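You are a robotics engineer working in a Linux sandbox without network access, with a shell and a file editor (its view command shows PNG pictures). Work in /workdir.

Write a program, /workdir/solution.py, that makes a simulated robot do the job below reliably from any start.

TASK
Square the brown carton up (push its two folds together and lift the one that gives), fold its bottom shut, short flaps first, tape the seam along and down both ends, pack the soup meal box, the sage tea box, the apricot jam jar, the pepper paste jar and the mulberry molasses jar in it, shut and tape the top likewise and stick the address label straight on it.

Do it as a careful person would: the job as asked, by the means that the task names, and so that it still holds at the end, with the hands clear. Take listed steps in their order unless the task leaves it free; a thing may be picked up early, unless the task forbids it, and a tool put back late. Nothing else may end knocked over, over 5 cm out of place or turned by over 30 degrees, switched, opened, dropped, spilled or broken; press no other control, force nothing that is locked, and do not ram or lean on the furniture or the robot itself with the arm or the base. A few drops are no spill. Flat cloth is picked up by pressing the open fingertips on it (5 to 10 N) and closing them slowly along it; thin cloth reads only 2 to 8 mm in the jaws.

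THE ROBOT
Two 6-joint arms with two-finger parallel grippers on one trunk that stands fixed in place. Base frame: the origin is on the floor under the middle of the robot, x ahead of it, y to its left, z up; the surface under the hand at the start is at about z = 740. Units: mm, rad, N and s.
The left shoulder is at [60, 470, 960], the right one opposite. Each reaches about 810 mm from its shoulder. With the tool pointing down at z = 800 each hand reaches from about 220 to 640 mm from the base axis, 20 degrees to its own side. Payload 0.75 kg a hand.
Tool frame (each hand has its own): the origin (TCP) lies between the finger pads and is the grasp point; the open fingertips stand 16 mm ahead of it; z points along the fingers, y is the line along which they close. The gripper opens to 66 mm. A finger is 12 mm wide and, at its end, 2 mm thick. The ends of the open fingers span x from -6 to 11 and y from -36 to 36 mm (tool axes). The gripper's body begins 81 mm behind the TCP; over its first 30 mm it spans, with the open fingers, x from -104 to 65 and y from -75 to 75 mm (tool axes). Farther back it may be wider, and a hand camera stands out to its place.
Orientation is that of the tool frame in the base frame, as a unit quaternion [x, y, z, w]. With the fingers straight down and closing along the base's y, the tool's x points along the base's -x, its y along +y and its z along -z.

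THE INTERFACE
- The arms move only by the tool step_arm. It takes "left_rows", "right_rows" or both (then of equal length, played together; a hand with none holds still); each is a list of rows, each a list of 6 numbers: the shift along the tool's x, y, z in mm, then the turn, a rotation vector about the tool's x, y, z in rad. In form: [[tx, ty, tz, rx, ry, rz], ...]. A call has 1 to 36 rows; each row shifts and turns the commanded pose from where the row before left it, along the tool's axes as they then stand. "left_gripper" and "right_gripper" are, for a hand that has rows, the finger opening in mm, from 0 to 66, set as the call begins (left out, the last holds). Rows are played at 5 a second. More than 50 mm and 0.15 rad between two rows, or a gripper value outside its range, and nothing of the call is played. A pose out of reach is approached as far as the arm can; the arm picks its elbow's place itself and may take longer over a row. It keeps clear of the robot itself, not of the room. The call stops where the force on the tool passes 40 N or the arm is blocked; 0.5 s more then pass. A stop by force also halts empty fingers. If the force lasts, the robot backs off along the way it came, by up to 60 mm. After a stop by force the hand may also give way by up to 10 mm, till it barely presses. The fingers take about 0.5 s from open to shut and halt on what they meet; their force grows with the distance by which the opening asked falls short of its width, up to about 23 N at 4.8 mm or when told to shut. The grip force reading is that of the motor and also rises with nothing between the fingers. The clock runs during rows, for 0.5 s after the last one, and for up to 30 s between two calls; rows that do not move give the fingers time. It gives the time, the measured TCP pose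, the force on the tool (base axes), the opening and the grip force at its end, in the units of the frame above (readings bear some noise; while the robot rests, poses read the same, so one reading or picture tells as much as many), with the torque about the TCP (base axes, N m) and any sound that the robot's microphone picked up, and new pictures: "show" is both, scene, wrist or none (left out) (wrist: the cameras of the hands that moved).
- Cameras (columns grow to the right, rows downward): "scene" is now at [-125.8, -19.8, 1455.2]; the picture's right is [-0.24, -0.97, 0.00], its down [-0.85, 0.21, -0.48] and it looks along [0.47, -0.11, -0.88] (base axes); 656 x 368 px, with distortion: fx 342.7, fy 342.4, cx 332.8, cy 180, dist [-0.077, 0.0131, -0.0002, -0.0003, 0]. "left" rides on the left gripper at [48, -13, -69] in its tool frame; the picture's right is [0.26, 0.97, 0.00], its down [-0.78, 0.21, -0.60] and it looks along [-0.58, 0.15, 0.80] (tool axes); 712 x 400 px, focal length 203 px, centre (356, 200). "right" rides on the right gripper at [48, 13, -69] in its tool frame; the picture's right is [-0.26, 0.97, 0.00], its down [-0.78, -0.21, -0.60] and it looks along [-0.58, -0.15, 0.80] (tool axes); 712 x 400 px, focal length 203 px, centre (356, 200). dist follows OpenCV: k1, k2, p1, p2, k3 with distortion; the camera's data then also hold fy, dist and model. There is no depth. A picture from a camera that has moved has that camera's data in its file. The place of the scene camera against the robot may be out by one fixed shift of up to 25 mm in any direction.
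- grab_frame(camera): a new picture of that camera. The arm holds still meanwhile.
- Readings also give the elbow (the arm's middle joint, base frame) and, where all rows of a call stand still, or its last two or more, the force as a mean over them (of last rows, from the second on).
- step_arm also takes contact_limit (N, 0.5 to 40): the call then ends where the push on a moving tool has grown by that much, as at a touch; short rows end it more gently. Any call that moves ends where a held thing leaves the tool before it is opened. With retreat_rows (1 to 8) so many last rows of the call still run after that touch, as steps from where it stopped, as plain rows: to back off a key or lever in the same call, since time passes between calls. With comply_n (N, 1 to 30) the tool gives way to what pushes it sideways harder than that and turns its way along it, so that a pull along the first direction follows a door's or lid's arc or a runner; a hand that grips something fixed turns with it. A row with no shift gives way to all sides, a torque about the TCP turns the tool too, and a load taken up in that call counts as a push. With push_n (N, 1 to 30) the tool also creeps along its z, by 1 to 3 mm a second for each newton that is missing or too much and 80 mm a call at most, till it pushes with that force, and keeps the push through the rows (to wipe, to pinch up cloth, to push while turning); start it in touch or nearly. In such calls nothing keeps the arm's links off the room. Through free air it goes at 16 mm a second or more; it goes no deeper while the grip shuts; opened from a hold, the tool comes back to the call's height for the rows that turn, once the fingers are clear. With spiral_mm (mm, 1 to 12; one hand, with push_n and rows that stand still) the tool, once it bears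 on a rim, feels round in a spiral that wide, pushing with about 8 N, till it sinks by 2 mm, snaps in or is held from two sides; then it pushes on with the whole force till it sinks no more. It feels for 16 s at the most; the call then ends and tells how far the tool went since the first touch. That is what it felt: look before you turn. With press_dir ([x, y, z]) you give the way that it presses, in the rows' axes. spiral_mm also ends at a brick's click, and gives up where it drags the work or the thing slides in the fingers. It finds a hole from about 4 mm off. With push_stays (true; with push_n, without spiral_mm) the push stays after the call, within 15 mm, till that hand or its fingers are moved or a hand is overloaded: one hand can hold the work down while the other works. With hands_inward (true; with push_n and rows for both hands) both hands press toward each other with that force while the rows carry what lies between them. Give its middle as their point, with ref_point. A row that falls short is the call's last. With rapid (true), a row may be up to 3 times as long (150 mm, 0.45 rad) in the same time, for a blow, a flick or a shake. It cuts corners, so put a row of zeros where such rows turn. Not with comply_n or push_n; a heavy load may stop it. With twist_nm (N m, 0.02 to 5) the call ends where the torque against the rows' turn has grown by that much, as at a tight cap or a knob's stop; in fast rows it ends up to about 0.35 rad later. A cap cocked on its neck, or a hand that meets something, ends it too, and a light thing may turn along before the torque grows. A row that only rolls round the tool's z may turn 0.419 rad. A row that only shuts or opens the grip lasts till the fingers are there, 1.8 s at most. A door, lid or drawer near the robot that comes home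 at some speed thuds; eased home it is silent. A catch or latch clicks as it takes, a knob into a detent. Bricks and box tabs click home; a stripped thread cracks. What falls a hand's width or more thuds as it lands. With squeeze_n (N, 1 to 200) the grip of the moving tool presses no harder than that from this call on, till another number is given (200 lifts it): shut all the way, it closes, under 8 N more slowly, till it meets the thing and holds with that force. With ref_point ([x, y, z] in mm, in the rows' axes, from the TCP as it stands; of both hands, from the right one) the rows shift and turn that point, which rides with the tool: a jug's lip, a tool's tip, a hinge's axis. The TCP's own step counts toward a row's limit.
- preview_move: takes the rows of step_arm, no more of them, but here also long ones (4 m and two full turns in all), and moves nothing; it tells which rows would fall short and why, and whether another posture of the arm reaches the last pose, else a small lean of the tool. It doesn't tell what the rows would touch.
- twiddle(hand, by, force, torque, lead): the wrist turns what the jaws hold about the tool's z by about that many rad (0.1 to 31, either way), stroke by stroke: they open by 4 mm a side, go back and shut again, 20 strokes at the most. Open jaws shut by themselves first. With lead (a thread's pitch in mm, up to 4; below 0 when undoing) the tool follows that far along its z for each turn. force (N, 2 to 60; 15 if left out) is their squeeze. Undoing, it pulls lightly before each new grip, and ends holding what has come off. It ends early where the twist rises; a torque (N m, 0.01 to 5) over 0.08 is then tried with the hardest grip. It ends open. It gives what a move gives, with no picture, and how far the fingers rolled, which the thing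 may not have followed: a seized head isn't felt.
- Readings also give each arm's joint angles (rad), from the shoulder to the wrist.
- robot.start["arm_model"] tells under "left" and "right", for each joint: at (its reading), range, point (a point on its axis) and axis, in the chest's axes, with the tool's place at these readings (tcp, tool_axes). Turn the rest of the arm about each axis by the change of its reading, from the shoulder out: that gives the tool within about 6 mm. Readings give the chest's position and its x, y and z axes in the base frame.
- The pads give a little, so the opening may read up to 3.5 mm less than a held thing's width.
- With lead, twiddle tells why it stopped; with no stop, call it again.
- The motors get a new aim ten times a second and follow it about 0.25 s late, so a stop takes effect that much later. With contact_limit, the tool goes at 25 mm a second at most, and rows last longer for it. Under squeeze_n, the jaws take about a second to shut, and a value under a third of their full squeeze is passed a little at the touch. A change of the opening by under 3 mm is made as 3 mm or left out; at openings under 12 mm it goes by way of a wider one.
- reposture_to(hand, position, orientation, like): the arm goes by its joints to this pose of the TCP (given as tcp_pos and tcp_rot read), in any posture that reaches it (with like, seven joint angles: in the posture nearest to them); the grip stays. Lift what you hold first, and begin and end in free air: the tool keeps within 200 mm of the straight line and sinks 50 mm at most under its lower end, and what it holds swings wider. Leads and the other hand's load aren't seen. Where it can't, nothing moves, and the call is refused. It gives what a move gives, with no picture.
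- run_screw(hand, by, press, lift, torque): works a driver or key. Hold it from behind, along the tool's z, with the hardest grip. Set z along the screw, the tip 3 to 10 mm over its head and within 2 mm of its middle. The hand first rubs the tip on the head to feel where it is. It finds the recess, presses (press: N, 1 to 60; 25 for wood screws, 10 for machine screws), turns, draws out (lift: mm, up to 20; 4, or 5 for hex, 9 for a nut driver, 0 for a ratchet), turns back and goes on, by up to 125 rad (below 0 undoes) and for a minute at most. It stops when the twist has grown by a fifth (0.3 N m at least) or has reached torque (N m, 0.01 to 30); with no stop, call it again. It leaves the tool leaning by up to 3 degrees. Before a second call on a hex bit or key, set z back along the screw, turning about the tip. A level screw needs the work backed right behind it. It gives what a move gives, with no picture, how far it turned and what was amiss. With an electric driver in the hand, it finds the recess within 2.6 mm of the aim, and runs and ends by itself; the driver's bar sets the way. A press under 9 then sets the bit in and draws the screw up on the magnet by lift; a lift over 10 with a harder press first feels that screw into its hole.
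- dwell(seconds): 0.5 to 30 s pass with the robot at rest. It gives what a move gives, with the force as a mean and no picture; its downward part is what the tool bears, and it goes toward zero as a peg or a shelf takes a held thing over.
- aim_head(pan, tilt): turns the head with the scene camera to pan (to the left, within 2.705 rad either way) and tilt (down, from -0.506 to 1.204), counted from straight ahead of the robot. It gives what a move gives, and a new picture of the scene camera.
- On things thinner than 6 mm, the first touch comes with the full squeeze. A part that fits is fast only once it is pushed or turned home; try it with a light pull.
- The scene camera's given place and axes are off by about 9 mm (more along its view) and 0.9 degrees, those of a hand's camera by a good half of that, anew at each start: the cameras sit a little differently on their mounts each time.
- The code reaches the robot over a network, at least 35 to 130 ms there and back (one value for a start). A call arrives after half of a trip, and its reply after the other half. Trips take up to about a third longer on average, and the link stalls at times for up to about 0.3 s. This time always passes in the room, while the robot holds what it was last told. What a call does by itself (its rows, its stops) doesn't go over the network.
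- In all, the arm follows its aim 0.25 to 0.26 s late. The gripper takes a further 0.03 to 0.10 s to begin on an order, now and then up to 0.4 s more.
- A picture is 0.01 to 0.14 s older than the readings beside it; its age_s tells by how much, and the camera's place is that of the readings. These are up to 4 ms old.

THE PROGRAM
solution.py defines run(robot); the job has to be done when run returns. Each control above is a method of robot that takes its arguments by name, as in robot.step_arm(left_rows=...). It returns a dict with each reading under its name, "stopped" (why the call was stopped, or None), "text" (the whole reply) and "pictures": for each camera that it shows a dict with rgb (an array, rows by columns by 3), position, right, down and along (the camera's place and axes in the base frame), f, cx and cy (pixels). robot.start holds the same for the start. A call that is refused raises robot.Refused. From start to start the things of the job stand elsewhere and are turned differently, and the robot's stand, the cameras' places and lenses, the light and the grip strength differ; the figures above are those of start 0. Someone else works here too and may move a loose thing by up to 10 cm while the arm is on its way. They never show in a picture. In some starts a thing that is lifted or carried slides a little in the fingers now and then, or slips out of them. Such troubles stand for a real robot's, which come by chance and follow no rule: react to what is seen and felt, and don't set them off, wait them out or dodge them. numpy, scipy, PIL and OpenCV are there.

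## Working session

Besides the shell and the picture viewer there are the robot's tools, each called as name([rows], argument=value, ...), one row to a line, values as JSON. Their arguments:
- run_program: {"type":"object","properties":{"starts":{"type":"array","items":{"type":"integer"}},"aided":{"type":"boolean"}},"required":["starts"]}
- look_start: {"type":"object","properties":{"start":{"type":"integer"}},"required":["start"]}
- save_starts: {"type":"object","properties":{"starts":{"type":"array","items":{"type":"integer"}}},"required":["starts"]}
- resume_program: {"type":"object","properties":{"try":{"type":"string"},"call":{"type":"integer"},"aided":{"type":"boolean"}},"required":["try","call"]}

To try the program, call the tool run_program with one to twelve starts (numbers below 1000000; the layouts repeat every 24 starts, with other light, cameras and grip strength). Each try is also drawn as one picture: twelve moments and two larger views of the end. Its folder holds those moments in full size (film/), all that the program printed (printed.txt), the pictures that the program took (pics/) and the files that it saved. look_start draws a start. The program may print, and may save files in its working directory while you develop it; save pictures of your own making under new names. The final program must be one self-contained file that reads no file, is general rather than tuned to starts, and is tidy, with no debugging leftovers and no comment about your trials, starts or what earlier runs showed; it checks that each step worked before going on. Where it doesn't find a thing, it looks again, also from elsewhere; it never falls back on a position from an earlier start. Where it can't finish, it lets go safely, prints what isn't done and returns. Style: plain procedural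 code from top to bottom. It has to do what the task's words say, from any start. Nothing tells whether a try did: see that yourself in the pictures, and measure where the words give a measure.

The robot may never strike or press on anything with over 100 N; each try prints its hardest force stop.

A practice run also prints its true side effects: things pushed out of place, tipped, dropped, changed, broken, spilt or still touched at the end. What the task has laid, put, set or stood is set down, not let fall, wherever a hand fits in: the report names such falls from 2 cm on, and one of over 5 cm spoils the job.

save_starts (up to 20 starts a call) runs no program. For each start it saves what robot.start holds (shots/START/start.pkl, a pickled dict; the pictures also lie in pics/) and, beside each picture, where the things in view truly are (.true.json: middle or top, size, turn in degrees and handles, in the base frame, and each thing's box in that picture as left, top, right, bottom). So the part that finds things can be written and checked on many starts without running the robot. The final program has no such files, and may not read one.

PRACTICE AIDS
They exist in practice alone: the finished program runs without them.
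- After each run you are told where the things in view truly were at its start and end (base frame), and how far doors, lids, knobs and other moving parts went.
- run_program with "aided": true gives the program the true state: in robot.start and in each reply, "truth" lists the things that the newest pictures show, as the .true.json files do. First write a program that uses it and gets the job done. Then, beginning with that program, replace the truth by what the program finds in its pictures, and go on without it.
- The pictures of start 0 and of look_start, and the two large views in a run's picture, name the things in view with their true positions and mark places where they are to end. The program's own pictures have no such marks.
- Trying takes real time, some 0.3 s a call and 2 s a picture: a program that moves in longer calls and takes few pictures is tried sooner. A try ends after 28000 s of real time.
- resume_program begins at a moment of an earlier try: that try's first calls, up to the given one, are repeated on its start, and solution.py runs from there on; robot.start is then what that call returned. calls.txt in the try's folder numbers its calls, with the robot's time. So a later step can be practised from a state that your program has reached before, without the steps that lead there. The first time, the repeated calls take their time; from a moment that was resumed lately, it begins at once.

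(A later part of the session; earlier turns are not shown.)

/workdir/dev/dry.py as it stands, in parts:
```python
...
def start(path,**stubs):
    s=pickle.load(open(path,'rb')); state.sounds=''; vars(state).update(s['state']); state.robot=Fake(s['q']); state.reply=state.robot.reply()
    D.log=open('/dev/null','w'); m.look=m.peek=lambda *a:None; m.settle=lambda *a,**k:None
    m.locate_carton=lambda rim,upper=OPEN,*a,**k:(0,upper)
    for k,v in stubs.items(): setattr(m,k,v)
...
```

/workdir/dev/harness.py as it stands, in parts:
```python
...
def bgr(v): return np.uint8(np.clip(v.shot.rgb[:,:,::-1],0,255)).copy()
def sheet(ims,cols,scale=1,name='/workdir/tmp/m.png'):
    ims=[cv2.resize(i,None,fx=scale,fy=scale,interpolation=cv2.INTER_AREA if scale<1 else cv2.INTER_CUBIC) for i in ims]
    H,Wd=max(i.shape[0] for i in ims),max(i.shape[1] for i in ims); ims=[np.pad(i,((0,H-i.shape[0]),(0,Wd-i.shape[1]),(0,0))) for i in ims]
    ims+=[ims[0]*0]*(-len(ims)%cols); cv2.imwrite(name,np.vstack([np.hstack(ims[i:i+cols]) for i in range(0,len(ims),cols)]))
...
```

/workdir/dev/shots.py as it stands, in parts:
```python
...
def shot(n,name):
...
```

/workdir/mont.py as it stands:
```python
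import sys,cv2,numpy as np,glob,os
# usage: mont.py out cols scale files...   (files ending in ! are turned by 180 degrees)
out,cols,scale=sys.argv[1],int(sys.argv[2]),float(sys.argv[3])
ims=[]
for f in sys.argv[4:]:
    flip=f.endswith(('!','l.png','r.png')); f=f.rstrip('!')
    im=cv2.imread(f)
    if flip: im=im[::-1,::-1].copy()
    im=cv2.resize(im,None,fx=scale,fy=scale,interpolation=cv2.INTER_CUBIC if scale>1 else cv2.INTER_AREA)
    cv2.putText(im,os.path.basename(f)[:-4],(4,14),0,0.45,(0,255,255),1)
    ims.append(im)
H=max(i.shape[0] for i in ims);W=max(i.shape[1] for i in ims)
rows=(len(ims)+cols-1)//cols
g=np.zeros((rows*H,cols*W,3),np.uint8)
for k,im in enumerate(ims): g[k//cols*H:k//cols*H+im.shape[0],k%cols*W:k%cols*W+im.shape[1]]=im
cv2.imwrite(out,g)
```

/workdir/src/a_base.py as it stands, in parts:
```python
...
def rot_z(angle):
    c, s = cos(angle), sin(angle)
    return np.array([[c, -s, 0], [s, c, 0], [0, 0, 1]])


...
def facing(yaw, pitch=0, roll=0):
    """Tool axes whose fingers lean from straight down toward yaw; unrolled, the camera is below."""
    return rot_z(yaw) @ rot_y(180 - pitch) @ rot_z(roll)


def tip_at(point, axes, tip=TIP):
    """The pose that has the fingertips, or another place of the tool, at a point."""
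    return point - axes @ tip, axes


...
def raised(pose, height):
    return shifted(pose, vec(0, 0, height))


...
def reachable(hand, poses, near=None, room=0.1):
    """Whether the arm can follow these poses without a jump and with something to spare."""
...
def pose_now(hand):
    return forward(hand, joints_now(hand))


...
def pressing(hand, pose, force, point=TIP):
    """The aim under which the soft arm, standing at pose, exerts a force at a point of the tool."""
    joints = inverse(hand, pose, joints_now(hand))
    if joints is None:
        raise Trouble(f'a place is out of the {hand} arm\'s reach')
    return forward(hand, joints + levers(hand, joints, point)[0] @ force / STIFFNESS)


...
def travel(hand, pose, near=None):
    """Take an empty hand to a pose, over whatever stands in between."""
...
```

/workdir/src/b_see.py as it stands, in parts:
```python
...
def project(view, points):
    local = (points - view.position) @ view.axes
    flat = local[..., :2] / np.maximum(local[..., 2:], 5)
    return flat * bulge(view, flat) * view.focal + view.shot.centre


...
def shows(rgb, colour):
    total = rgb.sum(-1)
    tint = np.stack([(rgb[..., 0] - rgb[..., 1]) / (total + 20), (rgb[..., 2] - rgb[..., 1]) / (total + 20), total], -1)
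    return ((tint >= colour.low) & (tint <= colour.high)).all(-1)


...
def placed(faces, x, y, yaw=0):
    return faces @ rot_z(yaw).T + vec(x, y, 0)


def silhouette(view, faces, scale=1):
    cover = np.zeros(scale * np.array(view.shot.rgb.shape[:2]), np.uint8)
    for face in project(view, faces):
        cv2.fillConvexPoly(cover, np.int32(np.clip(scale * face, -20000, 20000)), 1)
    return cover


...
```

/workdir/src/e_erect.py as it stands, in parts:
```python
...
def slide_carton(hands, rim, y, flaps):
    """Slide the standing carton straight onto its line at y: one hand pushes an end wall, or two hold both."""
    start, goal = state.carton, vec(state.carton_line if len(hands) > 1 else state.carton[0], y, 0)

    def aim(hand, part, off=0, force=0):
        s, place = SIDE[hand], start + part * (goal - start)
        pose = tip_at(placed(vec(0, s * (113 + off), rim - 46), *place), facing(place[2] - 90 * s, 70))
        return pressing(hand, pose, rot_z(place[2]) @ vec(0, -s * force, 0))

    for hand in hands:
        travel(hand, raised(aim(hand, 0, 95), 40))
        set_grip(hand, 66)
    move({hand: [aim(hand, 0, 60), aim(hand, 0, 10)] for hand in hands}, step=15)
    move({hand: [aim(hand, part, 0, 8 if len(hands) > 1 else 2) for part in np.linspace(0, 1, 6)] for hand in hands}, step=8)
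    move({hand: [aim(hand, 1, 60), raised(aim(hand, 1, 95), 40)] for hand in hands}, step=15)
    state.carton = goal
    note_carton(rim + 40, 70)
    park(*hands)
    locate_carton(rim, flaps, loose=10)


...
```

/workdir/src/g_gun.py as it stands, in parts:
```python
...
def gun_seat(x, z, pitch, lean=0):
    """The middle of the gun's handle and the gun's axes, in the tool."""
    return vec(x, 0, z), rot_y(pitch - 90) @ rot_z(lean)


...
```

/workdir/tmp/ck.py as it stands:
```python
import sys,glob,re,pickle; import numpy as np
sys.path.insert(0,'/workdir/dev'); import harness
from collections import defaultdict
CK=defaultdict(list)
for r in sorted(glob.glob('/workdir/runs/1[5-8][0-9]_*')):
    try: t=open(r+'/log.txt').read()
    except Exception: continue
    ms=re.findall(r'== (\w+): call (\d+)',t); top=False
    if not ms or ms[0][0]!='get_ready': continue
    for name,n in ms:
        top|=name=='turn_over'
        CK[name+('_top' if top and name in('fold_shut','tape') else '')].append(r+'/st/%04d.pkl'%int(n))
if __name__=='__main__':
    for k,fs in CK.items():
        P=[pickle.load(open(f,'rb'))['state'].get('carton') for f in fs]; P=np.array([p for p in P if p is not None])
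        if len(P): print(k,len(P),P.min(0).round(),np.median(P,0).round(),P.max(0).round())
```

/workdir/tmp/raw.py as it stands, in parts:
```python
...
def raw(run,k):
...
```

```bash
cd /workdir && cat src/f_close.py src/h_pack.py; cat dev/dry.py
```

```text
# ---------------------------------------------------------------- folding the flaps

NEAR, LEFT, FAR, RIGHT = range(4)
SPREAD, FOLDED = vec(-55, -55, -55, -55), vec(52, 88, 52, 88)


def flap_aim(hand, rim, side, angle, radius, axes, off=6, force=0, shift=(0, 0, 0), tip=TIP):
    """A hand's aim with a fingertip off a flap's outer face, this far from the hinge, pushing inward."""
    frame, outward, up = rot_z(state.carton[2]), rot_z(180 - 90 * side)[:, 0], vec(0, 0, 1)
    hinge = rim * up + (112 * outward - 3.5 * up if side in (LEFT, RIGHT) else 77 * outward)
    normal = cos(angle) * outward + sin(angle) * up
    point = hinge + radius * (cos(angle) * up - sin(angle) * outward) + off * normal + shift
    return pressing(hand, tip_at(placed(point, *state.carton), frame @ axes, tip), -force * frame @ normal, tip)


def spread_flaps():
    """Bend the top flaps outward, pair by pair, to make room for the hand."""
    _, angles = locate_carton(TOP_RIM, loose=10)
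    for sides, last, force in (({'left': LEFT, 'right': RIGHT}, -102, 3), ({'left': NEAR, 'right': FAR}, -90, 6)):
        def aim(hand, angle, push=0, height=0):
            return raised(flap_aim(hand, TOP_RIM, sides[hand], angle, 56, facing(-90 * SIDE[hand], 28), -4, -push), height)

        def both(*stages, **options):
            move({hand: [aim(hand, *stage) for stage in stages] for hand in SIDE}, **options)

        first = max(angles[side] for side in sides.values()) + 20
        for hand in SIDE:
            travel(hand, shifted(aim(hand, first, 0, 80), vec(0, 45 * SIDE[hand], 0)))
            set_grip(hand, 0)
        both((first, 0, 50), (first,), step=15); peek()
        both((first - 15,), *((angle, force) for angle in np.linspace(first - 30, last, 8)), step=9); peek()
        both((-70,), (-45,), (-20,), (0, 0, 70), step=15)
    park('left', 'right')
    locate_carton(TOP_RIM, SPREAD, loose=10)


def short_aim(hand, rim, angle, off=6, force=0, x=-48, roll=0, width=66):
    """A hand's aim with one finger on the short flap at its end; as it rolls, the other comes over the near flap."""
    s, radius = SIDE[hand], np.interp(angle, (-50, 0, 50, 95), (60, 66, 66, 36)) + 0.3 * max(0, off - 8)
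    return flap_aim(hand, rim, LEFT if hand == 'left' else RIGHT, angle, radius, facing(-90 * s, 60 + roll / 12, -s * roll),
                    off, force, (x, 0, 0), (0, s * width / 2, 16))


def fold_short_flaps(rim, angles):
    """Fold the short flaps with one finger each, and with the other fingers the near flap, which pins them."""
    def both(*stages, **options):
        if move({hand: [short_aim(hand, rim, first[hand] + part * (95 - first[hand]), *rest) for part, *rest in stages]
                 for hand in SIDE}, **options):
            raise Trouble('the short flaps do not go down')

    first = {'left': angles[LEFT], 'right': angles[RIGHT]}
    for hand in SIDE:
        travel(hand, raised(short_aim(hand, rim, first[hand], 45), 40))
        set_grip(hand, 66)
    both((0, 45), (0, 8), *((part, 6, min(5, 7 * part)) for part in np.linspace(0.1, 1, 10)), step=9); peek()
    both(*((1, 5, 4, x, roll, 50) for x, roll in ((-47, 15), (-46, 45), (-43, 70), (-40, 90))), grip=50); peek()
    for x, width in ((-36, 36), (-34, 26)):
        both((1, 5, 4, x, 90, width), grip=width, step=3, wait=2); peek()


def leave_short_flap(hand, rim):
    """Draw a hand out from among the flaps; tells if it came free at once, without dragging the carton along."""
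    for width in (40, 54):
        go(hand, short_aim(hand, rim, 95, 7, 0, -34, 90, width), grip=width, step=5, wait=2)
    for tries, out in enumerate((60, 35, 35)):
        nudge(hand, (0, SIDE[hand] * out, 3), step=12)
        set_grip(hand, 0)
        if opening(hand) < 2:
            nudge(hand, (0, SIDE[hand] * (15 if tries else 40), 85), step=15)
            return tries == 0
        set_grip(hand, 66)
    raise Trouble('the carton clings to the fingers')


def long_aim(hand, rim, angle, off=6, force=0):
    """The left hand's aim on the near flap, or the right hand's on the far one."""
    side = NEAR if hand == 'left' else FAR
    radius = np.interp(angle, (30, 90), (60, 48)) + 0.6 * max(0, off - 8)
    askew = np.interp(angle, (-50, 0), (-61, -50)) - np.interp(state.carton[0], (345, 410), (0, 18)) * (side == FAR)
    return flap_aim(hand, rim, side, angle, radius, facing(90 * side + askew, 48), off, force, (0, 40 * (side == NEAR), 0))


def bend_long_flaps(rim, angles, last, force):
    """Push long flaps inward from these angles, given as {hand: angle}."""
    for hand, first in angles.items():
        travel(hand, raised(long_aim(hand, rim, first, 35), 50))
        set_grip(hand, 0)
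    move({hand: [long_aim(hand, rim, first, off) for off in (35, 8)] for hand, first in angles.items()}, step=12)
    if move({hand: [long_aim(hand, rim, angle, 6, min(force, 6)) for angle in np.linspace(first, last, 10)[1:]]
             + [long_aim(hand, rim, last, 6, force)] for hand, first in angles.items()}, step=9):
        raise Trouble('the long flaps do not go down')


def leave_long_flaps(rim, angle):
    """Let the long flaps spring back by easing off from this angle."""
    stages = (angle - 20, 6), (angle - 40, 8), (angle - 55, 25)
    move({hand: [long_aim(hand, rim, *stage) for stage in stages] for hand in SIDE}, step=12)
    move({hand: raised(state.aim[hand], 50) for hand in SIDE})
    park('left', 'right')


def fold_shut(rim):
    """Fold the short flaps and then the long ones, which spring back half way."""
    angles = OPEN
    if rim == TOP_RIM:
        _, angles = locate_carton(rim, SPREAD, loose=10)
        bend_long_flaps(rim, {'left': angles[NEAR], 'right': angles[FAR]}, 7, 2)
        leave_long_flaps(rim, 7)
        angles = angles * (0, 1, 0, 1) - (14, 0, 20, 0)
    _, angles = locate_carton(rim, angles, loose=6)
    fold_short_flaps(rim, angles)
    if leave_short_flap('right', rim):
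        bend_long_flaps(rim, {'right': angles[FAR]}, 91, 14); peek()
        leave_short_flap('left', rim); peek()
        bend_long_flaps(rim, {'left': 30 + angles[NEAR]}, 91, 6); peek()
    else:  # the left hand has lost its hold on the carton
        leave_short_flap('left', rim)
        park('left', 'right')
        angles = vec(30 + angles[NEAR], 85, angles[FAR], 85)
        straighten_carton(rim, angles)
        _, angles = locate_carton(rim, angles, loose=6)
        bend_long_flaps(rim, {'left': angles[NEAR], 'right': angles[FAR]}, 91, 8); peek()
    call('dwell', seconds=30)
    leave_long_flaps(rim, 90)
    locate_carton(rim, FOLDED)


# ---------------------------------------------------------------- packing

FLOOR = TABLE + 7
PACKING_Y = -26
# Where each of the goods goes down into the carton, where it is set down, and the yaw of the hand.
STOWAGE = {'soup meal box': ((0, -45), (0, -64, FLOOR), -90), 'sage tea box': ((0, -45), (0, -64, FLOOR + 28), -90),
           'apricot jam jar': ((0, 55), (0, 80, FLOOR), 90), 'pepper paste jar': ((28, 20), (40, 23, FLOOR), 0),
           'mulberry molasses jar': ((-29, 20), (-30, 22, FLOOR), 180)}


def stow(name, pitch):
    """Carry what the left hand holds into the carton; tells if it got as far as over the carton."""
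    def held(x, y, floor):
        return holding_pose(name, *placed(vec(x, y, floor), *state.carton), state.carton[2] + yaw, pitch)

    entry, (x, y, floor), yaw = STOWAGE[name]
    way = carrying_way('left', name, held(entry[0], entry[1] + 15, TOP_RIM))
    if way is None:
        put_aside('left', name, pitch)
        return False
    go('left', way, step=25)
    if not is_holding('left', name):
        return False
    go('left', held(*entry, TOP_RIM + 8), step=15)
    settle('left')
    if is_holding('left', name) and not go('left', [held(*entry, floor + 18), held(x, y, floor + 16)], step=8):
        go('left', held(x, y, floor - 3), step=4, contact_limit=8); peek()
    state.load['left'] = NO_LOAD
    set_grip('left', 62)
    go('left', [raised(state.aim['left'], 40), held(entry[0], entry[1] + 15, TOP_RIM + 50)], step=15)
    return True


def is_packed(name):
    """Whether the top of one of the goods shows at its place in the carton."""
    x, y, floor = STOWAGE[name][1]
    _, rgb = plan(look(), floor + GOODS[name][2], placed(vec(x, y, 0), *state.carton)[:2], (20, 20))
    return (shows(rgb, GOLD) if name in JARS else shows(rgb, PALE) | shows(rgb, SAGE)).mean() > 0.1


def draw_carton_aside():
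    """Hook the right hand's fingers into the open carton and draw it to the right."""
    start, goal = state.carton, vec(state.carton[0], -180, 0)

    def aim(place, off=0, height=-22):
        return tip_at(placed(vec(0, off - 104, TOP_RIM + height), *place), facing(place[2] + 90, 5))

    travel('right', aim(start, 30, 100))
    set_grip('right', 66)
    go('right', aim(start, 30, 10), step=15)
    go('right', [aim(start, 30), aim(start), aim(goal), aim(goal, 30)], step=8); peek()
    go('right', aim(goal, 30, 100), step=15)
    state.carton = goal
    note_carton(TOP_RIM + 40, 70)
    park('right')
    locate_carton(TOP_RIM, SPREAD, loose=10)


def free_for_packing(name):
    """Bring one of the goods to where it can be taken; if the carton hems it in, that is moved aside meanwhile."""
    park('left')
    if in_the_way(*state.places[name][:2]) and best_grasp('left', name, PITCHES)[0] <= -3:
        draw_carton_aside()
        clear_goods()
        slide_carton(['right'], TOP_RIM, PACKING_Y, SPREAD)
    else:
        make_way(name)


def pack(name):
    """Put one of the goods into the open carton."""
    for _ in range(8):
        pitch = pick_up('left', name, [packing_pitch(name)])
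        if pitch is None:
            free_for_packing(name)
            continue
        stowed = stow(name, pitch)
        state.load['left'] = NO_LOAD
        park('left')
        locate_carton(TOP_RIM, SPREAD, loose=10)
        if stowed and (is_packed(name) or not find_again(name)):
            del state.things[name]
            return review_goods()
    raise Trouble(f'the {name} cannot be packed')
"""development only: runs motion code on an ideal robot from a checkpoint, to catch reach errors"""
from harness import *
import harness
class Fake:
    class Refused(Exception): pass
    def __init__(s,q): s.q={'left':q[:6].copy(),'right':q[6:].copy()}; s.w={'left':66,'right':66}; s.n=0; s.worst={}
    def reply(s):
        r=dict(time_s=0,stopped=None,text='')
        for h in SIDE:
            p,R=forward(h,s.q[h]); r.update({h+'_joint angles':np.insert(s.q[h],2,0),h+'_tcp_pos':p,h+'_tcp_rot':Rotation.from_matrix(R).as_quat(),h+'_gripper_width':s.w[h],h+'_ft_force':np.zeros(3)})
        return r
    def see(s,h):
        who=[x.name for x in traceback.extract_stack() if '/src/' in x.filename][0]
        q=s.q[h]+state.errors[h][:6]; P=forward(h,q); k=(who,h); w=s.worst.setdefault(k,[0,9,999,''])
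        w[:2]=max(w[0],np.linalg.norm(P[0]-HAND*P[1][:,2]-shoulder(h))),min(w[1],joint_room(s.q[h]))
        H=hull(P,s.w[h])
        for n,t in [*state.things.items(),('table',block((500,0),0,(900,900),TABLE))]:
            d=np.maximum(beside(H,t),H[:,2]-t.top)
            if n not in ('carton',*getattr(D,'but',())) and d.min()<w[2]: w[2:]=d.min(),'%s@%s'%(n[:5],H[d.argmin()].round().astype(int))
    def step_arm(s,**k):
        s.n+=1
        for h in SIDE:
            if h+'_gripper' in k: s.w[h]=max(k[h+'_gripper'],s.held.get(h,0)) if hasattr(s,'held') else k[h+'_gripper']
            p,R=state.order[h]
            for r in k.get(h+'_rows',[]):
                assert np.linalg.norm(r[:3])<=50 and np.linalg.norm(r[3:])<=0.15,('row too long',r)
                p,R=p+R@r[:3],R@matrix_of(r[3:]); q=inverse(h,(p,R),s.q[h])
                if q is None: print('order out of reach',h,p); continue
                s.q[h]=q; s.see(h)
        return s.reply()
    def reposture_to(s,hand,like,**k): s.n+=1; s.q[hand]=np.delete(like,2); s.see(hand); return s.reply()
    def __getattr__(s,n):
        if n=='held': raise AttributeError
        return lambda **k:s.reply()
def start(path,**stubs):
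    s=pickle.load(open(path,'rb')); state.sounds=''; vars(state).update(s['state']); state.robot=Fake(s['q']); state.reply=state.robot.reply()
    D.log=open('/dev/null','w'); m.look=m.peek=lambda *a:None; m.settle=lambda *a,**k:None
    m.locate_carton=lambda rim,upper=OPEN,*a,**k:(0,upper)
    for k,v in stubs.items(): setattr(m,k,v)
def run(*fs):
    for f in fs:
        f,*a=f if isinstance(f,tuple) else (f,)
        try: f(*a)
        except Exception as e: print('FAILED',f.__name__,repr(e),[(x.name,x.lineno) for x in traceback.extract_tb(e.__traceback__)][1:]); break
    print(state.robot.n,'calls',' | '.join('%s %s reach %.0f room %.2f clear %.0f %s'%(*k,*w) for k,w in state.robot.worst.items())); state.robot.worst={}
```

```bash
cd /workdir && python3 - <<'E'
s=open('src/e_erect.py').read()
old=s[s.index("    def aim(hand, part, off=0, force=0):\n        s, place = SIDE[hand], start + part"):s.index("    for hand in hands:\n        travel(hand, raised(aim(hand, 0, 95), 40))")]
new='''    def at_wall(hand, pitch, part, off):
        s, place = SIDE[hand], start + part * (goal - start)
        return tip_at(placed(vec(0, s * (113 + off), rim - 46), *place), facing(place[2] - 90 * s, pitch))

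    def suits(hand, pitch):
        return reachable(hand, [at_wall(hand, pitch, *stage) for stage in ((0, 95), (0, 0), (0.5, 0), (1, 0), (1, 95))])

    def aim(hand, part, off=0, force=0):
        return pressing(hand, at_wall(hand, pitches[hand], part, off), rot_z(goal[2]) @ vec(0, -SIDE[hand] * force, 0))

    pitches = {hand: next((pitch for pitch in (70, 64, 58, 52) if suits(hand, pitch)), 46) for hand in hands}
'''
s=s.replace(old,new)
s=s.replace("rot_z(goal[2]) @ vec(0, -SIDE[hand] * force, 0))","vec(0, -SIDE[hand] * force, 0))")
open('src/e_erect.py','w').write(s)
E
sed -n 168,200p src/e_erect.py; python3 tmp/fzr.py 40 slide aside both_t both_b
```

```text
def slide_carton(hands, rim, y, flaps):
    """Slide the standing carton straight onto its line at y: one hand pushes an end wall, or two hold both."""
    start, goal = state.carton, vec(state.carton_line if len(hands) > 1 else state.carton[0], y, 0)

    def at_wall(hand, pitch, part, off):
        s, place = SIDE[hand], start + part * (goal - start)
        return tip_at(placed(vec(0, s * (113 + off), rim - 46), *place), facing(place[2] - 90 * s, pitch))

    def suits(hand, pitch):
        return reachable(hand, [at_wall(hand, pitch, *stage) for stage in ((0, 95), (0, 0), (0.5, 0), (1, 0), (1, 95))])

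    def aim(hand, part, off=0, force=0):
        return pressing(hand, at_wall(hand, pitches[hand], part, off), vec(0, -SIDE[hand] * force, 0))

    pitches = {hand: next((pitch for pitch in (70, 64, 58, 52) if suits(hand, pitch)), 46) for hand in hands}
    for hand in hands:
        travel(hand, raised(aim(hand, 0, 95), 40))
        set_grip(hand, 66)
    move({hand: [aim(hand, 0, 60), aim(hand, 0, 10)] for hand in hands}, step=15)
    move({hand: [aim(hand, part, 0, 8 if len(hands) > 1 else 2) for part in np.linspace(0, 1, 6)] for hand in hands}, step=8)
    move({hand: [aim(hand, 1, 60), raised(aim(hand, 1, 95), 40)] for hand in hands}, step=15)
    state.carton = goal
    note_carton(rim + 40, 70)
    park(*hands)
    locate_carton(rim, flaps, loose=10)


def straighten_carton(rim, flaps):
    """Bring the standing carton back to its place if it has been knocked."""
    locate_carton(rim, flaps)
    for _ in range(2):
        if (np.abs(state.carton - (state.carton_line, -188, 0)) > (22, 30, 7)).any():
            slide_carton(SIDE, rim, -188, flaps)
slide 0 of 40
aside 0 of 40
both_t 0 of 40
both_b 0 of 40
```

```bash
cd /workdir && python3 - <<'E'
s=open('src/e_erect.py').read()
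s=s.replace("""        return pressing(hand, at_wall(hand, pitches[hand], part, off), vec(0, -SIDE[hand] * force, 0))
""","""        inward = -SIDE[hand] * rot_z((1 - part) * start[2])[:, 1]
        return pressing(hand, at_wall(hand, pitches[hand], part, off), force * inward)
""")
open('src/e_erect.py','w').write(s)
E
python3 tmp/fzr.py 100 slide aside both_t both_b; cat tmp/mont.py; cat tmp/t1.py; python3 tmp/mont.py 185_start107 619_right 628_right 638_right 642_right 670_right 371_right
```

```text
slide 0 of 100
aside 0 of 100
both_t 0 of 100
both_b 0 of 100
import sys
from PIL import Image, ImageDraw
run=sys.argv[1]; n=sys.argv[2:]
rows=(len(n)+2)//3
W=Image.new('RGB',(712*3,400*rows))
for i,k in enumerate(n):
    im=Image.open(f'/workdir/runs/{run}/pics/{k}.png').convert('RGB')
    ImageDraw.Draw(im).text((5,5),k,fill=(255,0,0))
    W.paste(im,(712*(i%3),400*(i//3)))
W.resize((1780,333*rows)).save('/workdir/tmp/m.png')
import sys; sys.path.insert(0,'/workdir/dev')
from harness import *
np.set_printoptions(precision=2)
state.errors={'left':np.zeros(12),'right':np.zeros(12)}
for hand,place in (('left',(332,-11,8)),('left',(344,-27,3)),('right',(327,-109,-4)),('right',(318,-200,1)),('right',(336,-180,3)),('right',(336,-180,-10))):
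    s=SIDE[hand]; print(hand,place)
    for pitch in (70,62,54):
        out=[]
        for off,h in ((95,40),(60,0),(10,0)):
            q=inverse(hand,raised(tip_at(placed(vec(0, s * (113 + off), TOP_RIM - 46), *place), facing(place[2] - 90 * s, pitch)),h))
            out.append('%s %.2f'%(q,joint_room(q)) if q is not None else None)
        print('  ',pitch,*out)
```

View /workdir/tmp/m.png

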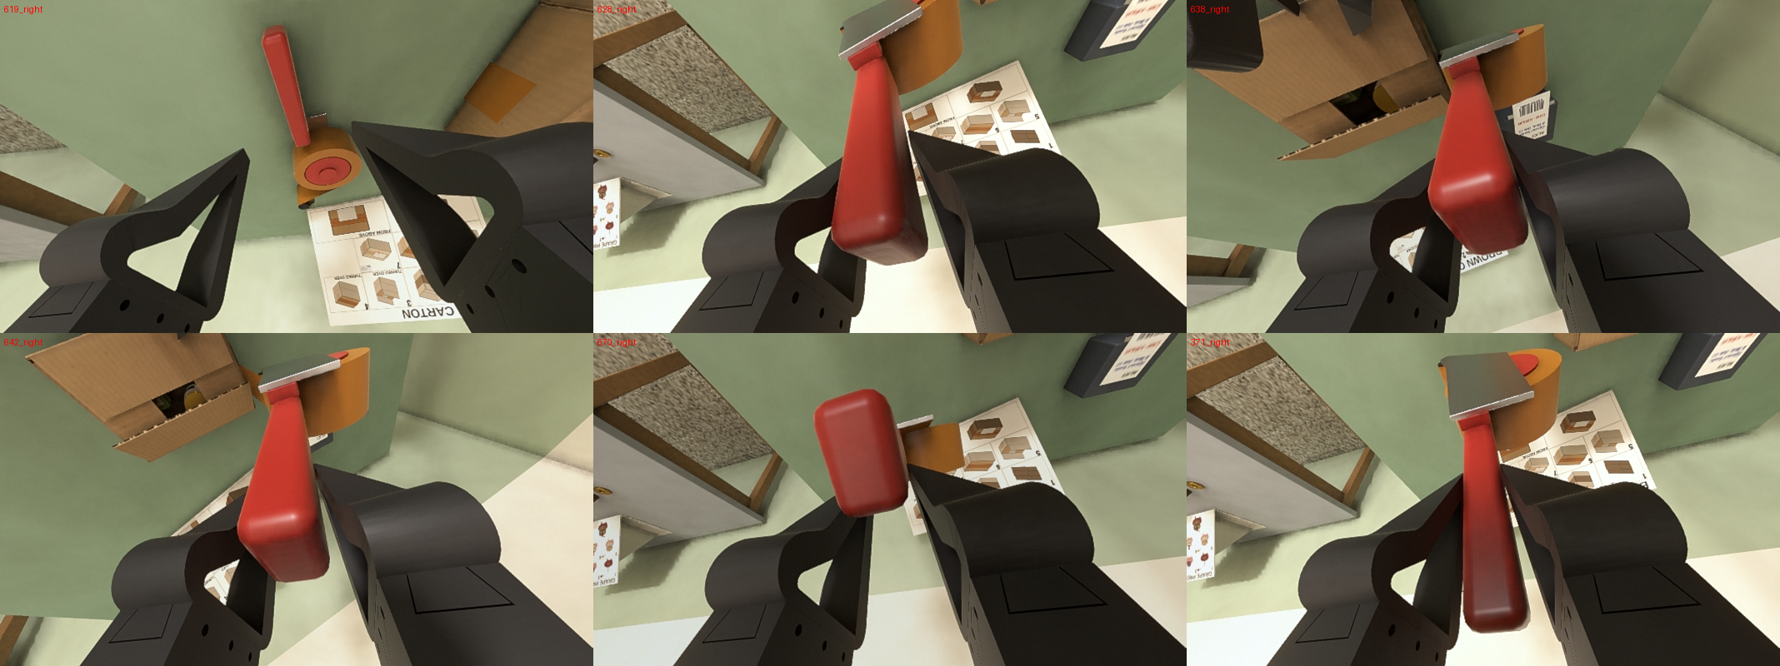

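```bash
cd /workdir && cat tmp/gm3.py; cat tmp/gfit.py; grep -n "gun" runs/186_start107/log.txt | head -40; grep -n "def find_gun" -A32 src/c_survey.py
```

```text
import sys; sys.path.insert(0,'/workdir/dev')
from harness import *
m.note=lambda *a:None
out=pickle.load(open('/workdir/tmp/gm.pkl','rb')); E=[]
for o in out[::2]+out[-1:]:
    view=load(o[0]); state.gun=o[4]; state.load={}
    try: measure_gun()
    except Trouble as t: print(o[0],t); continue
    e=state.gun-vec(o[2][0]+6,o[2][2],o[3]); E.append(e)
    if abs(e[2])>5: print(o[0],e)
print(np.percentile(E,[0,5,50,95,100],axis=0))
import sys; sys.path.insert(0,'/workdir/dev')
from harness import *
import main
from types import SimpleNamespace as NS
np.set_printoptions(precision=2)
def view_of(n,gain=None):
    rgb=cv2.GaussianBlur(np.float32(cv2.imread('runs/173_start12/pics/%s.png'%n)[:,:,::-1]),(0,0),0.7); j=json.load(open('runs/173_start12/pics/%s.json'%n))
    j=j.get('camera',j)
    ax=np.column_stack([unit(vec(-0.259,0.966,0)),unit(vec(-0.776,-0.208,-0.596)),unit(vec(-0.576,-0.154,0.803))])
    sh=NS(name='right',rgb=rgb,focal=vec(j['f'],j['f']),centre=vec(j['cx'],j['cy']),lens=(0,0))
    g=np.float32(TABLE_COLOUR/np.median(rgb[150:200,20:120].reshape(-1,3),0)) if gain is None else gain
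    sh.rgb*=g; restore_red(sh.rgb)
    return NS(shot=sh,position=vec(48,13,-69),axes=ax,focal=sh.focal),g
g=None; ims=[]
for n in ('619_right','629_right','634_right','640_right'):
    view,g=view_of(n,g)
    def model(f):
        middle,axes=gun_seat(*f[:4]); return [(view,middle+faces@axes.T,c) for faces,c in GUN_PARTS]
    print(n)
    best=None
    for more,lean,sp in ((0,0,2),(0,0,5),(0,7,2),(0,-7,2),(6,0,5),(-6,0,5)):
        f,s=fit(model,(-2,3,17+more,lean),(2.5,5,4,sp),(14,7,4,3)); print('  ',more,lean,sp,f,round(s,2))
        if best is None or s>best[1]: best=f,s
    im=bgr(view)
    for _,faces,_c in model(best[0]):
        for face in project(view,faces): cv2.polylines(im,[np.int32(face)],True,(0,255,255))
    ims.append(im[:,250:520])
sheet(ims,4,1.1)
45:def find_gun(view):
46-    places, rgb = plan(view, TABLE + 40)
47-    guess, score = best_place(places, shows(rgb, RED), (130, 26), range(-60, 61, 5))
48-    return measure(view, 'tape gun', guess) if score > 0.4 else None
49-
50-
51-def find_label(view):
52-    places, rgb = plan(view, TABLE + 75, (560, 80), (160, 300))
53-    paper = cv2.morphologyEx(np.uint8(shows(rgb, PAPER)), cv2.MORPH_CLOSE, np.ones((7, 7)))
54-    guess, score = best_place(places, paper - 1.0 * shows(rgb, BLACK), (114, 76), range(-60, 61, 5))
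55-    return measure(view, 'label', guess) if score > 0.7 else None
56-
57-
58-def find_leaflet(view):
59-    """The room behind the foot of the stand-up leaflet."""
60-    places, rgb = plan(view, TABLE, (720, -130), (190, 600))
61-    paper = cv2.morphologyEx(np.uint8(shows(rgb, PAPER)), cv2.MORPH_CLOSE, np.ones((9, 25))) > 0
62-    foot = paper[10:] & ~paper[:-10] & np.roll(paper, -30, 0)[10:]
63-    (x, y, yaw), _ = best_place(places[10:], foot, (20, 280), range(-40, 41, 4))
64-    return block((x + 60 * cos(yaw), y + 60 * sin(yaw)), yaw, (70, 165), TABLE + 230)
65-
66-
67-def find_table(view):
68-    """The x of the table's front edge and the y of its left edge."""
69-    places, rgb = plan(view, TABLE - 25, (300, -100), (150, 350))  # the head sees the top's front face too
70-    front = places[np.argmax(shows(rgb, GREEN).mean(1) > 0.25), 0, 0]
71-    places, rgb = plan(view, TABLE, (550, 440), (220, 220))
72-    green = rgb[..., 1] / (rgb[..., 0] + 1)
73-    return front, places[0, 3 + np.argmax(np.median(green[:, :-6] - green[:, 6:], axis=0)), 1]
74-
75-
76-def find_good(view, name, near=None, but=()):
77-    """x, y and yaw of a box, or of any jar, that stands on the table and shows beside the blocks in but; or None."""grep: runs/186_start107/log.txt: No such file or directory
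```

```bash
cd /workdir && python3 - <<'E'
import glob,re,numpy as np
A=[];T=[]
for f in sorted(glob.glob('runs/1[5-8][0-9]_*/log.txt')):
    L=open(f).read().split('\n'); last=''
    for l in L:
        if l.startswith('#'): last=l if 'measure_gun' not in l else last
        g=re.match(r'      gun \[(.*)\] (.*)',l)
        if g:
            v=[float(x) for x in g.group(1).split()]+[float(g.group(2))]
            if len(v)==7: A.append(v); T.append((f.split('/')[1],last.split()[0:2]))
A=np.array(A); print(len(A)); np.set_printoptions(precision=2,suppress=True)
print(np.percentile(A,[0,1,5,25,50,75,95,99,100],axis=0))
for a,t in zip(A,T):
    if a[6]<0.26 or abs(a[0]+2)>7 or a[1]>16 or abs(a[2]-17)>9: print(t,a)
E
cat runs/186_start107/printed.txt | head -30; ls runs/186_start107
```

```text
361
[[-13.9   -5.3    9.7   -6.    -8.4  -10.6    0.22]
 [-12.5   -2.94  11.3   -5.74  -7.7   -8.3    0.26]
 [ -6.9   -1.2   12.5   -3.7   -6.3   -7.2    0.31]
 [ -3.4    1.1   14.6   -0.7   -2.8   -2.9    0.41]
 [ -1.7    2.7   15.8   -0.1    0.     0.     0.52]
 [ -0.3    5.1   17.2    0.4    0.     0.     0.6 ]
 [  1.2   11.2   20.4    1.2    3.7    1.1    0.68]
 [  5.56  17.3   23.04   1.48   6.92   3.32   0.73]
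 [  9.3   24.7   44.3    4.8   13.8    3.7    0.78]]
('150_start33', ['#265', 'line_up.lead_gun']) [-9.2   0.7  23.1  -0.1  -3.   -1.6   0.62]
('150_start33', ['#269', 'line_up.lead_gun']) [-9.2   3.1  22.6   0.6  -3.1  -1.6   0.62]
('150_start34', ['#506', 'tape.take_gun']) [-12.9   3.   21.9   0.1   0.    0.    0.5]
('150_start34', ['#516', 'line_up.lead_gun']) [-13.2   3.4  21.5   0.3   0.4  -4.2   0.6]
('150_start34', ['#520', 'line_up.lead_gun']) [-12.8   -0.3   22.8   -0.8   -1.6   -1.9    0.69]
('150_start34', ['#530', 'line_up.lead_gun']) [-13.9    7.3   22.3    0.2   -3.3    2.2    0.33]
('156_start49', ['#325', 'take_gun.move_gun']) [-3.7   3.9  44.3   0.6   0.    0.    0.55]
('164_start57', ['#255', 'put_gun_back.move_gun']) [ 0.4   4.6  11.8  -2.4   0.    0.    0.25]
('164_start57', ['#524', 'put_gun_back.move_gun']) [ 0.9   3.6  12.1  -2.6   0.    0.    0.25]
('169_start76', ['#239', 'put_gun_back.move_gun']) [-3.    3.3  15.4  -3.2   0.    0.    0.22]
('169_start76', ['#513', 'lead_gun.move_gun']) [ 5.4   1.    9.7  -1.8   0.   -6.8   0.23]
('169_start76', ['#523', 'put_gun_back.move_gun']) [ 5.8   0.7   9.8  -2.2   0.    0.    0.27]
('170_start82', ['#267', 'lead_gun.move_gun']) [-12.3   10.3   19.9   -4.5   -3.6    3.7    0.31]
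('170_start82', ['#276', 'put_gun_back.move_gun']) [-10.6   11.2   20.1   -2.7    0.     0.     0.41]
('170_start82', ['#556', 'put_gun_back.move_gun']) [-9.1   7.6  20.4  -3.6   0.    0.    0.36]
('177_start14', ['#322', 'lead_gun.move_gun']) [  9.3   22.2   22.8   -6.    13.8  -10.1    0.32]
('177_start14', ['#327', 'lead_gun.move_gun']) [ 9.   22.8  23.   -5.9   0.    0.    0.42]
('177_start14', ['#341', 'put_gun_back.move_gun']) [ 8.7  24.7  22.2  -2.6   0.    0.    0.74]
('177_start14', ['#420', 'put_gun_back.move_gun']) [ 1.1  18.2  15.3  -2.6   0.    0.    0.63]
('177_start14', ['#700', 'put_gun_back.move_gun']) [ 0.6  16.7  14.9  -2.6   0.    0.    0.61]
('177_start38', ['#327', 'put_gun_back.move_gun']) [-0.1  16.3  17.7  -2.6   0.    0.    0.43]
time_s: 1335.9
left_tcp_pos: [349.9, -140.6, 856.5]
left_tcp_rot: [0.264, 0.876, -0.159, 0.371]
left_ft_force: [-1.2, 3.4, 17.0]
left_ft_torque: [0.03, -0.29, -0.06]
left_gripper_width: 40.0
left_finger_force: 0.1
left_joint angles: [1.241, 0.876, 0.0, 1.089, -0.785, 0.571, 1.197]
left_elbow: [147.0, 215.9, 1106.1]
right_tcp_pos: [364.4, -435.5, 1005.3]
right_tcp_rot: [0.009, 0.902, 0.428, 0.06]
right_ft_force: [-1.2, -0.7, -3.3]
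right_ft_torque: [0.07, -0.04, 0.07]
right_gripper_width: 0.0
right_finger_force: 0.1
right_joint angles: [-0.401, -0.075, 0.0, 2.107, 0.86, 1.468, -0.641]
right_elbo
[('brown carton back top flap', 90.0), ('brown carton left top flap', 89.7), ('brown carton front top flap', 47.4), ('brown carton right top flap', 89.7)]
time_s: 1361.7
left_tcp_pos: [351.7, -139.8, 856.7]
left_tcp_rot: [0.262, 0.877, -0.158, 0.37]
left_ft_force: [0.1, 1.9, 16.8]
left_mean force: [-1.11, 1.63, 16.64]
left_ft_torque: [0.09, -0.25, -0.01
[('brown carton back top flap', 90.0), ('brown carton left top flap', 89.7), ('brown carton front top flap', 47.4), ('brown carton right top flap', 89.7)]
time_s: 1387.4
left_tcp_pos: [352.3, -139.8, 856.9]
left_tcp_rot: [0.262, 0.877, -0.158, 0.37]
left_ft_force: [-0.8, 0.9, 17.1]
left_mean force: [-0.67, 0.62, 16.87]
calls.txt
film
film.png
pics
printed.txt
solution.py
```

```bash
cd /workdir && cat > tmp/t2.py <<'E'
import sys; sys.path.insert(0,'/workdir/dev'); sys.path.insert(0,'/workdir/tmp')
from raw import *
def likely(view,position,tool):
    worth = 2.0 * shows(view.shot.rgb, RED) + shows(view.shot.rgb, BLACK) - 1
    def cover(seat):
        middle, axes = gun_seat(*seat)
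        return worth[silhouette(view, position + (middle + HANDLE @ axes.T) @ tool.T) > 0].sum()
    return sorted(itertools.product(range(-16, 25, 6), range(-10, 41, 10), range(-33, 58, 10)), key=cover)[-3:]
ims=[]
for k in '371 381 628 638 642 652 662 670'.split():
    view=raw('185_start107',k+'_right'); position,tool=pose_now('right')
    def model(f):
        middle,axes=gun_seat(*f[:4]); return [(view,position+(middle+faces@axes.T)@tool.T,c) for faces,c in GUN_PARTS]
    def merit(result):
        return result[1] * shows(view.shot.rgb[silhouette(view, model(result[0])[0][1]) > 0], TAPE).sum()
    t=time.time(); S=likely(view,position,tool); t=time.time()-t
    R=[fit(model,(*s,0),(2.5,5,4,2),(14,7,4,3)) for s in [(-3,3,17)]+S]
    print(k,'%.1fs'%t,S,*['%s %.2f m%.0f'%(r[0].round(),r[1],merit(r)) for r in R])
    best=max(R,key=merit); im=bgr(view)
    for _,faces,_c in model(best[0]):
        for face in project(view,faces): cv2.polylines(im,[np.int32(face)],True,(0,255,255))
    ims.append(im[:,220:520])
sheet(ims,4,1.0)
E
python3 tmp/t2.py
```

```text
371 0.1s [(-4, 40, 17), (2, 40, 7), (-4, 40, 7)] [-9. 10. 18.  1.] 0.41 m2130 [-4. 31. 14.  1.] 0.25 m1021 [-2. 30. 13.  2.] 0.29 m1235 [-4. 36.  4. -0.] 0.25 m938
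381 0.1s [(-4, 30, 17), (-4, 40, 7), (2, 40, 7)] [-10.   8.  18.   1.] 0.40 m2119 [-6. 21. 18.  2.] 0.29 m1306 [-4. 42.  2. -0.] 0.28 m1003 [-2. 33.  9.  1.] 0.20 m808
628 0.1s [(14, 30, 7), (20, 30, 17), (20, 20, 17)] [ -3. -12.  17.  -5.] 0.05 m339 [18. 28. 10.  1.] 0.15 m1034 [19. 28. 13.  2.] 0.22 m1444 [18. 18. 14.  1.] 0.28 m1927
638 0.1s [(14, 20, 7), (8, 30, 7), (14, 30, 7)] [-3.  7. 19. -1.] 0.14 m727 [14. 15.  4. -3.] 0.45 m2399 [14. 17.  3. -3.] 0.46 m2455 [14. 16.  4. -3.] 0.47 m2513
642 0.1s [(20, 30, 17), (20, 30, 7), (14, 30, 7)] [ 7.  8. 12. -0.] 0.31 m1936 [17. 23. 13.  2.] 0.39 m1740 [14. 19.  6.  1.] 0.51 m2971 [14. 19.  6.  1.] 0.52 m3045
652 0.1s [(20, 30, 7), (8, 30, -3), (14, 30, 7)] [ 1. 17. 13. -0.] 0.30 m1667 [15. 29.  6.  2.] 0.32 m1558 [12. 30.  3.  2.] 0.39 m2082 [13. 20.  4.  0.] 0.49 m2653
662 0.1s [(14, 40, 17), (20, 40, 17), (14, 40, 7)] [-2.  7. 22. -1.] 0.14 m745 [17. 24.  8. -3.] 0.36 m1796 [19. 24. 11. -3.] 0.31 m1380 [16. 19.  6. -4.] 0.51 m2719
670 0.1s [(8, 30, -23), (14, 40, -13), (-4, 30, -33)] [-3.  0. 16. -2.] 0.09 m63 [  7.  26. -24.  -0.] 0.37 m1138 [ 19.  28. -11.  -1.] 0.18 m239 [  7.  26. -24.  -0.] 0.32 m991
```

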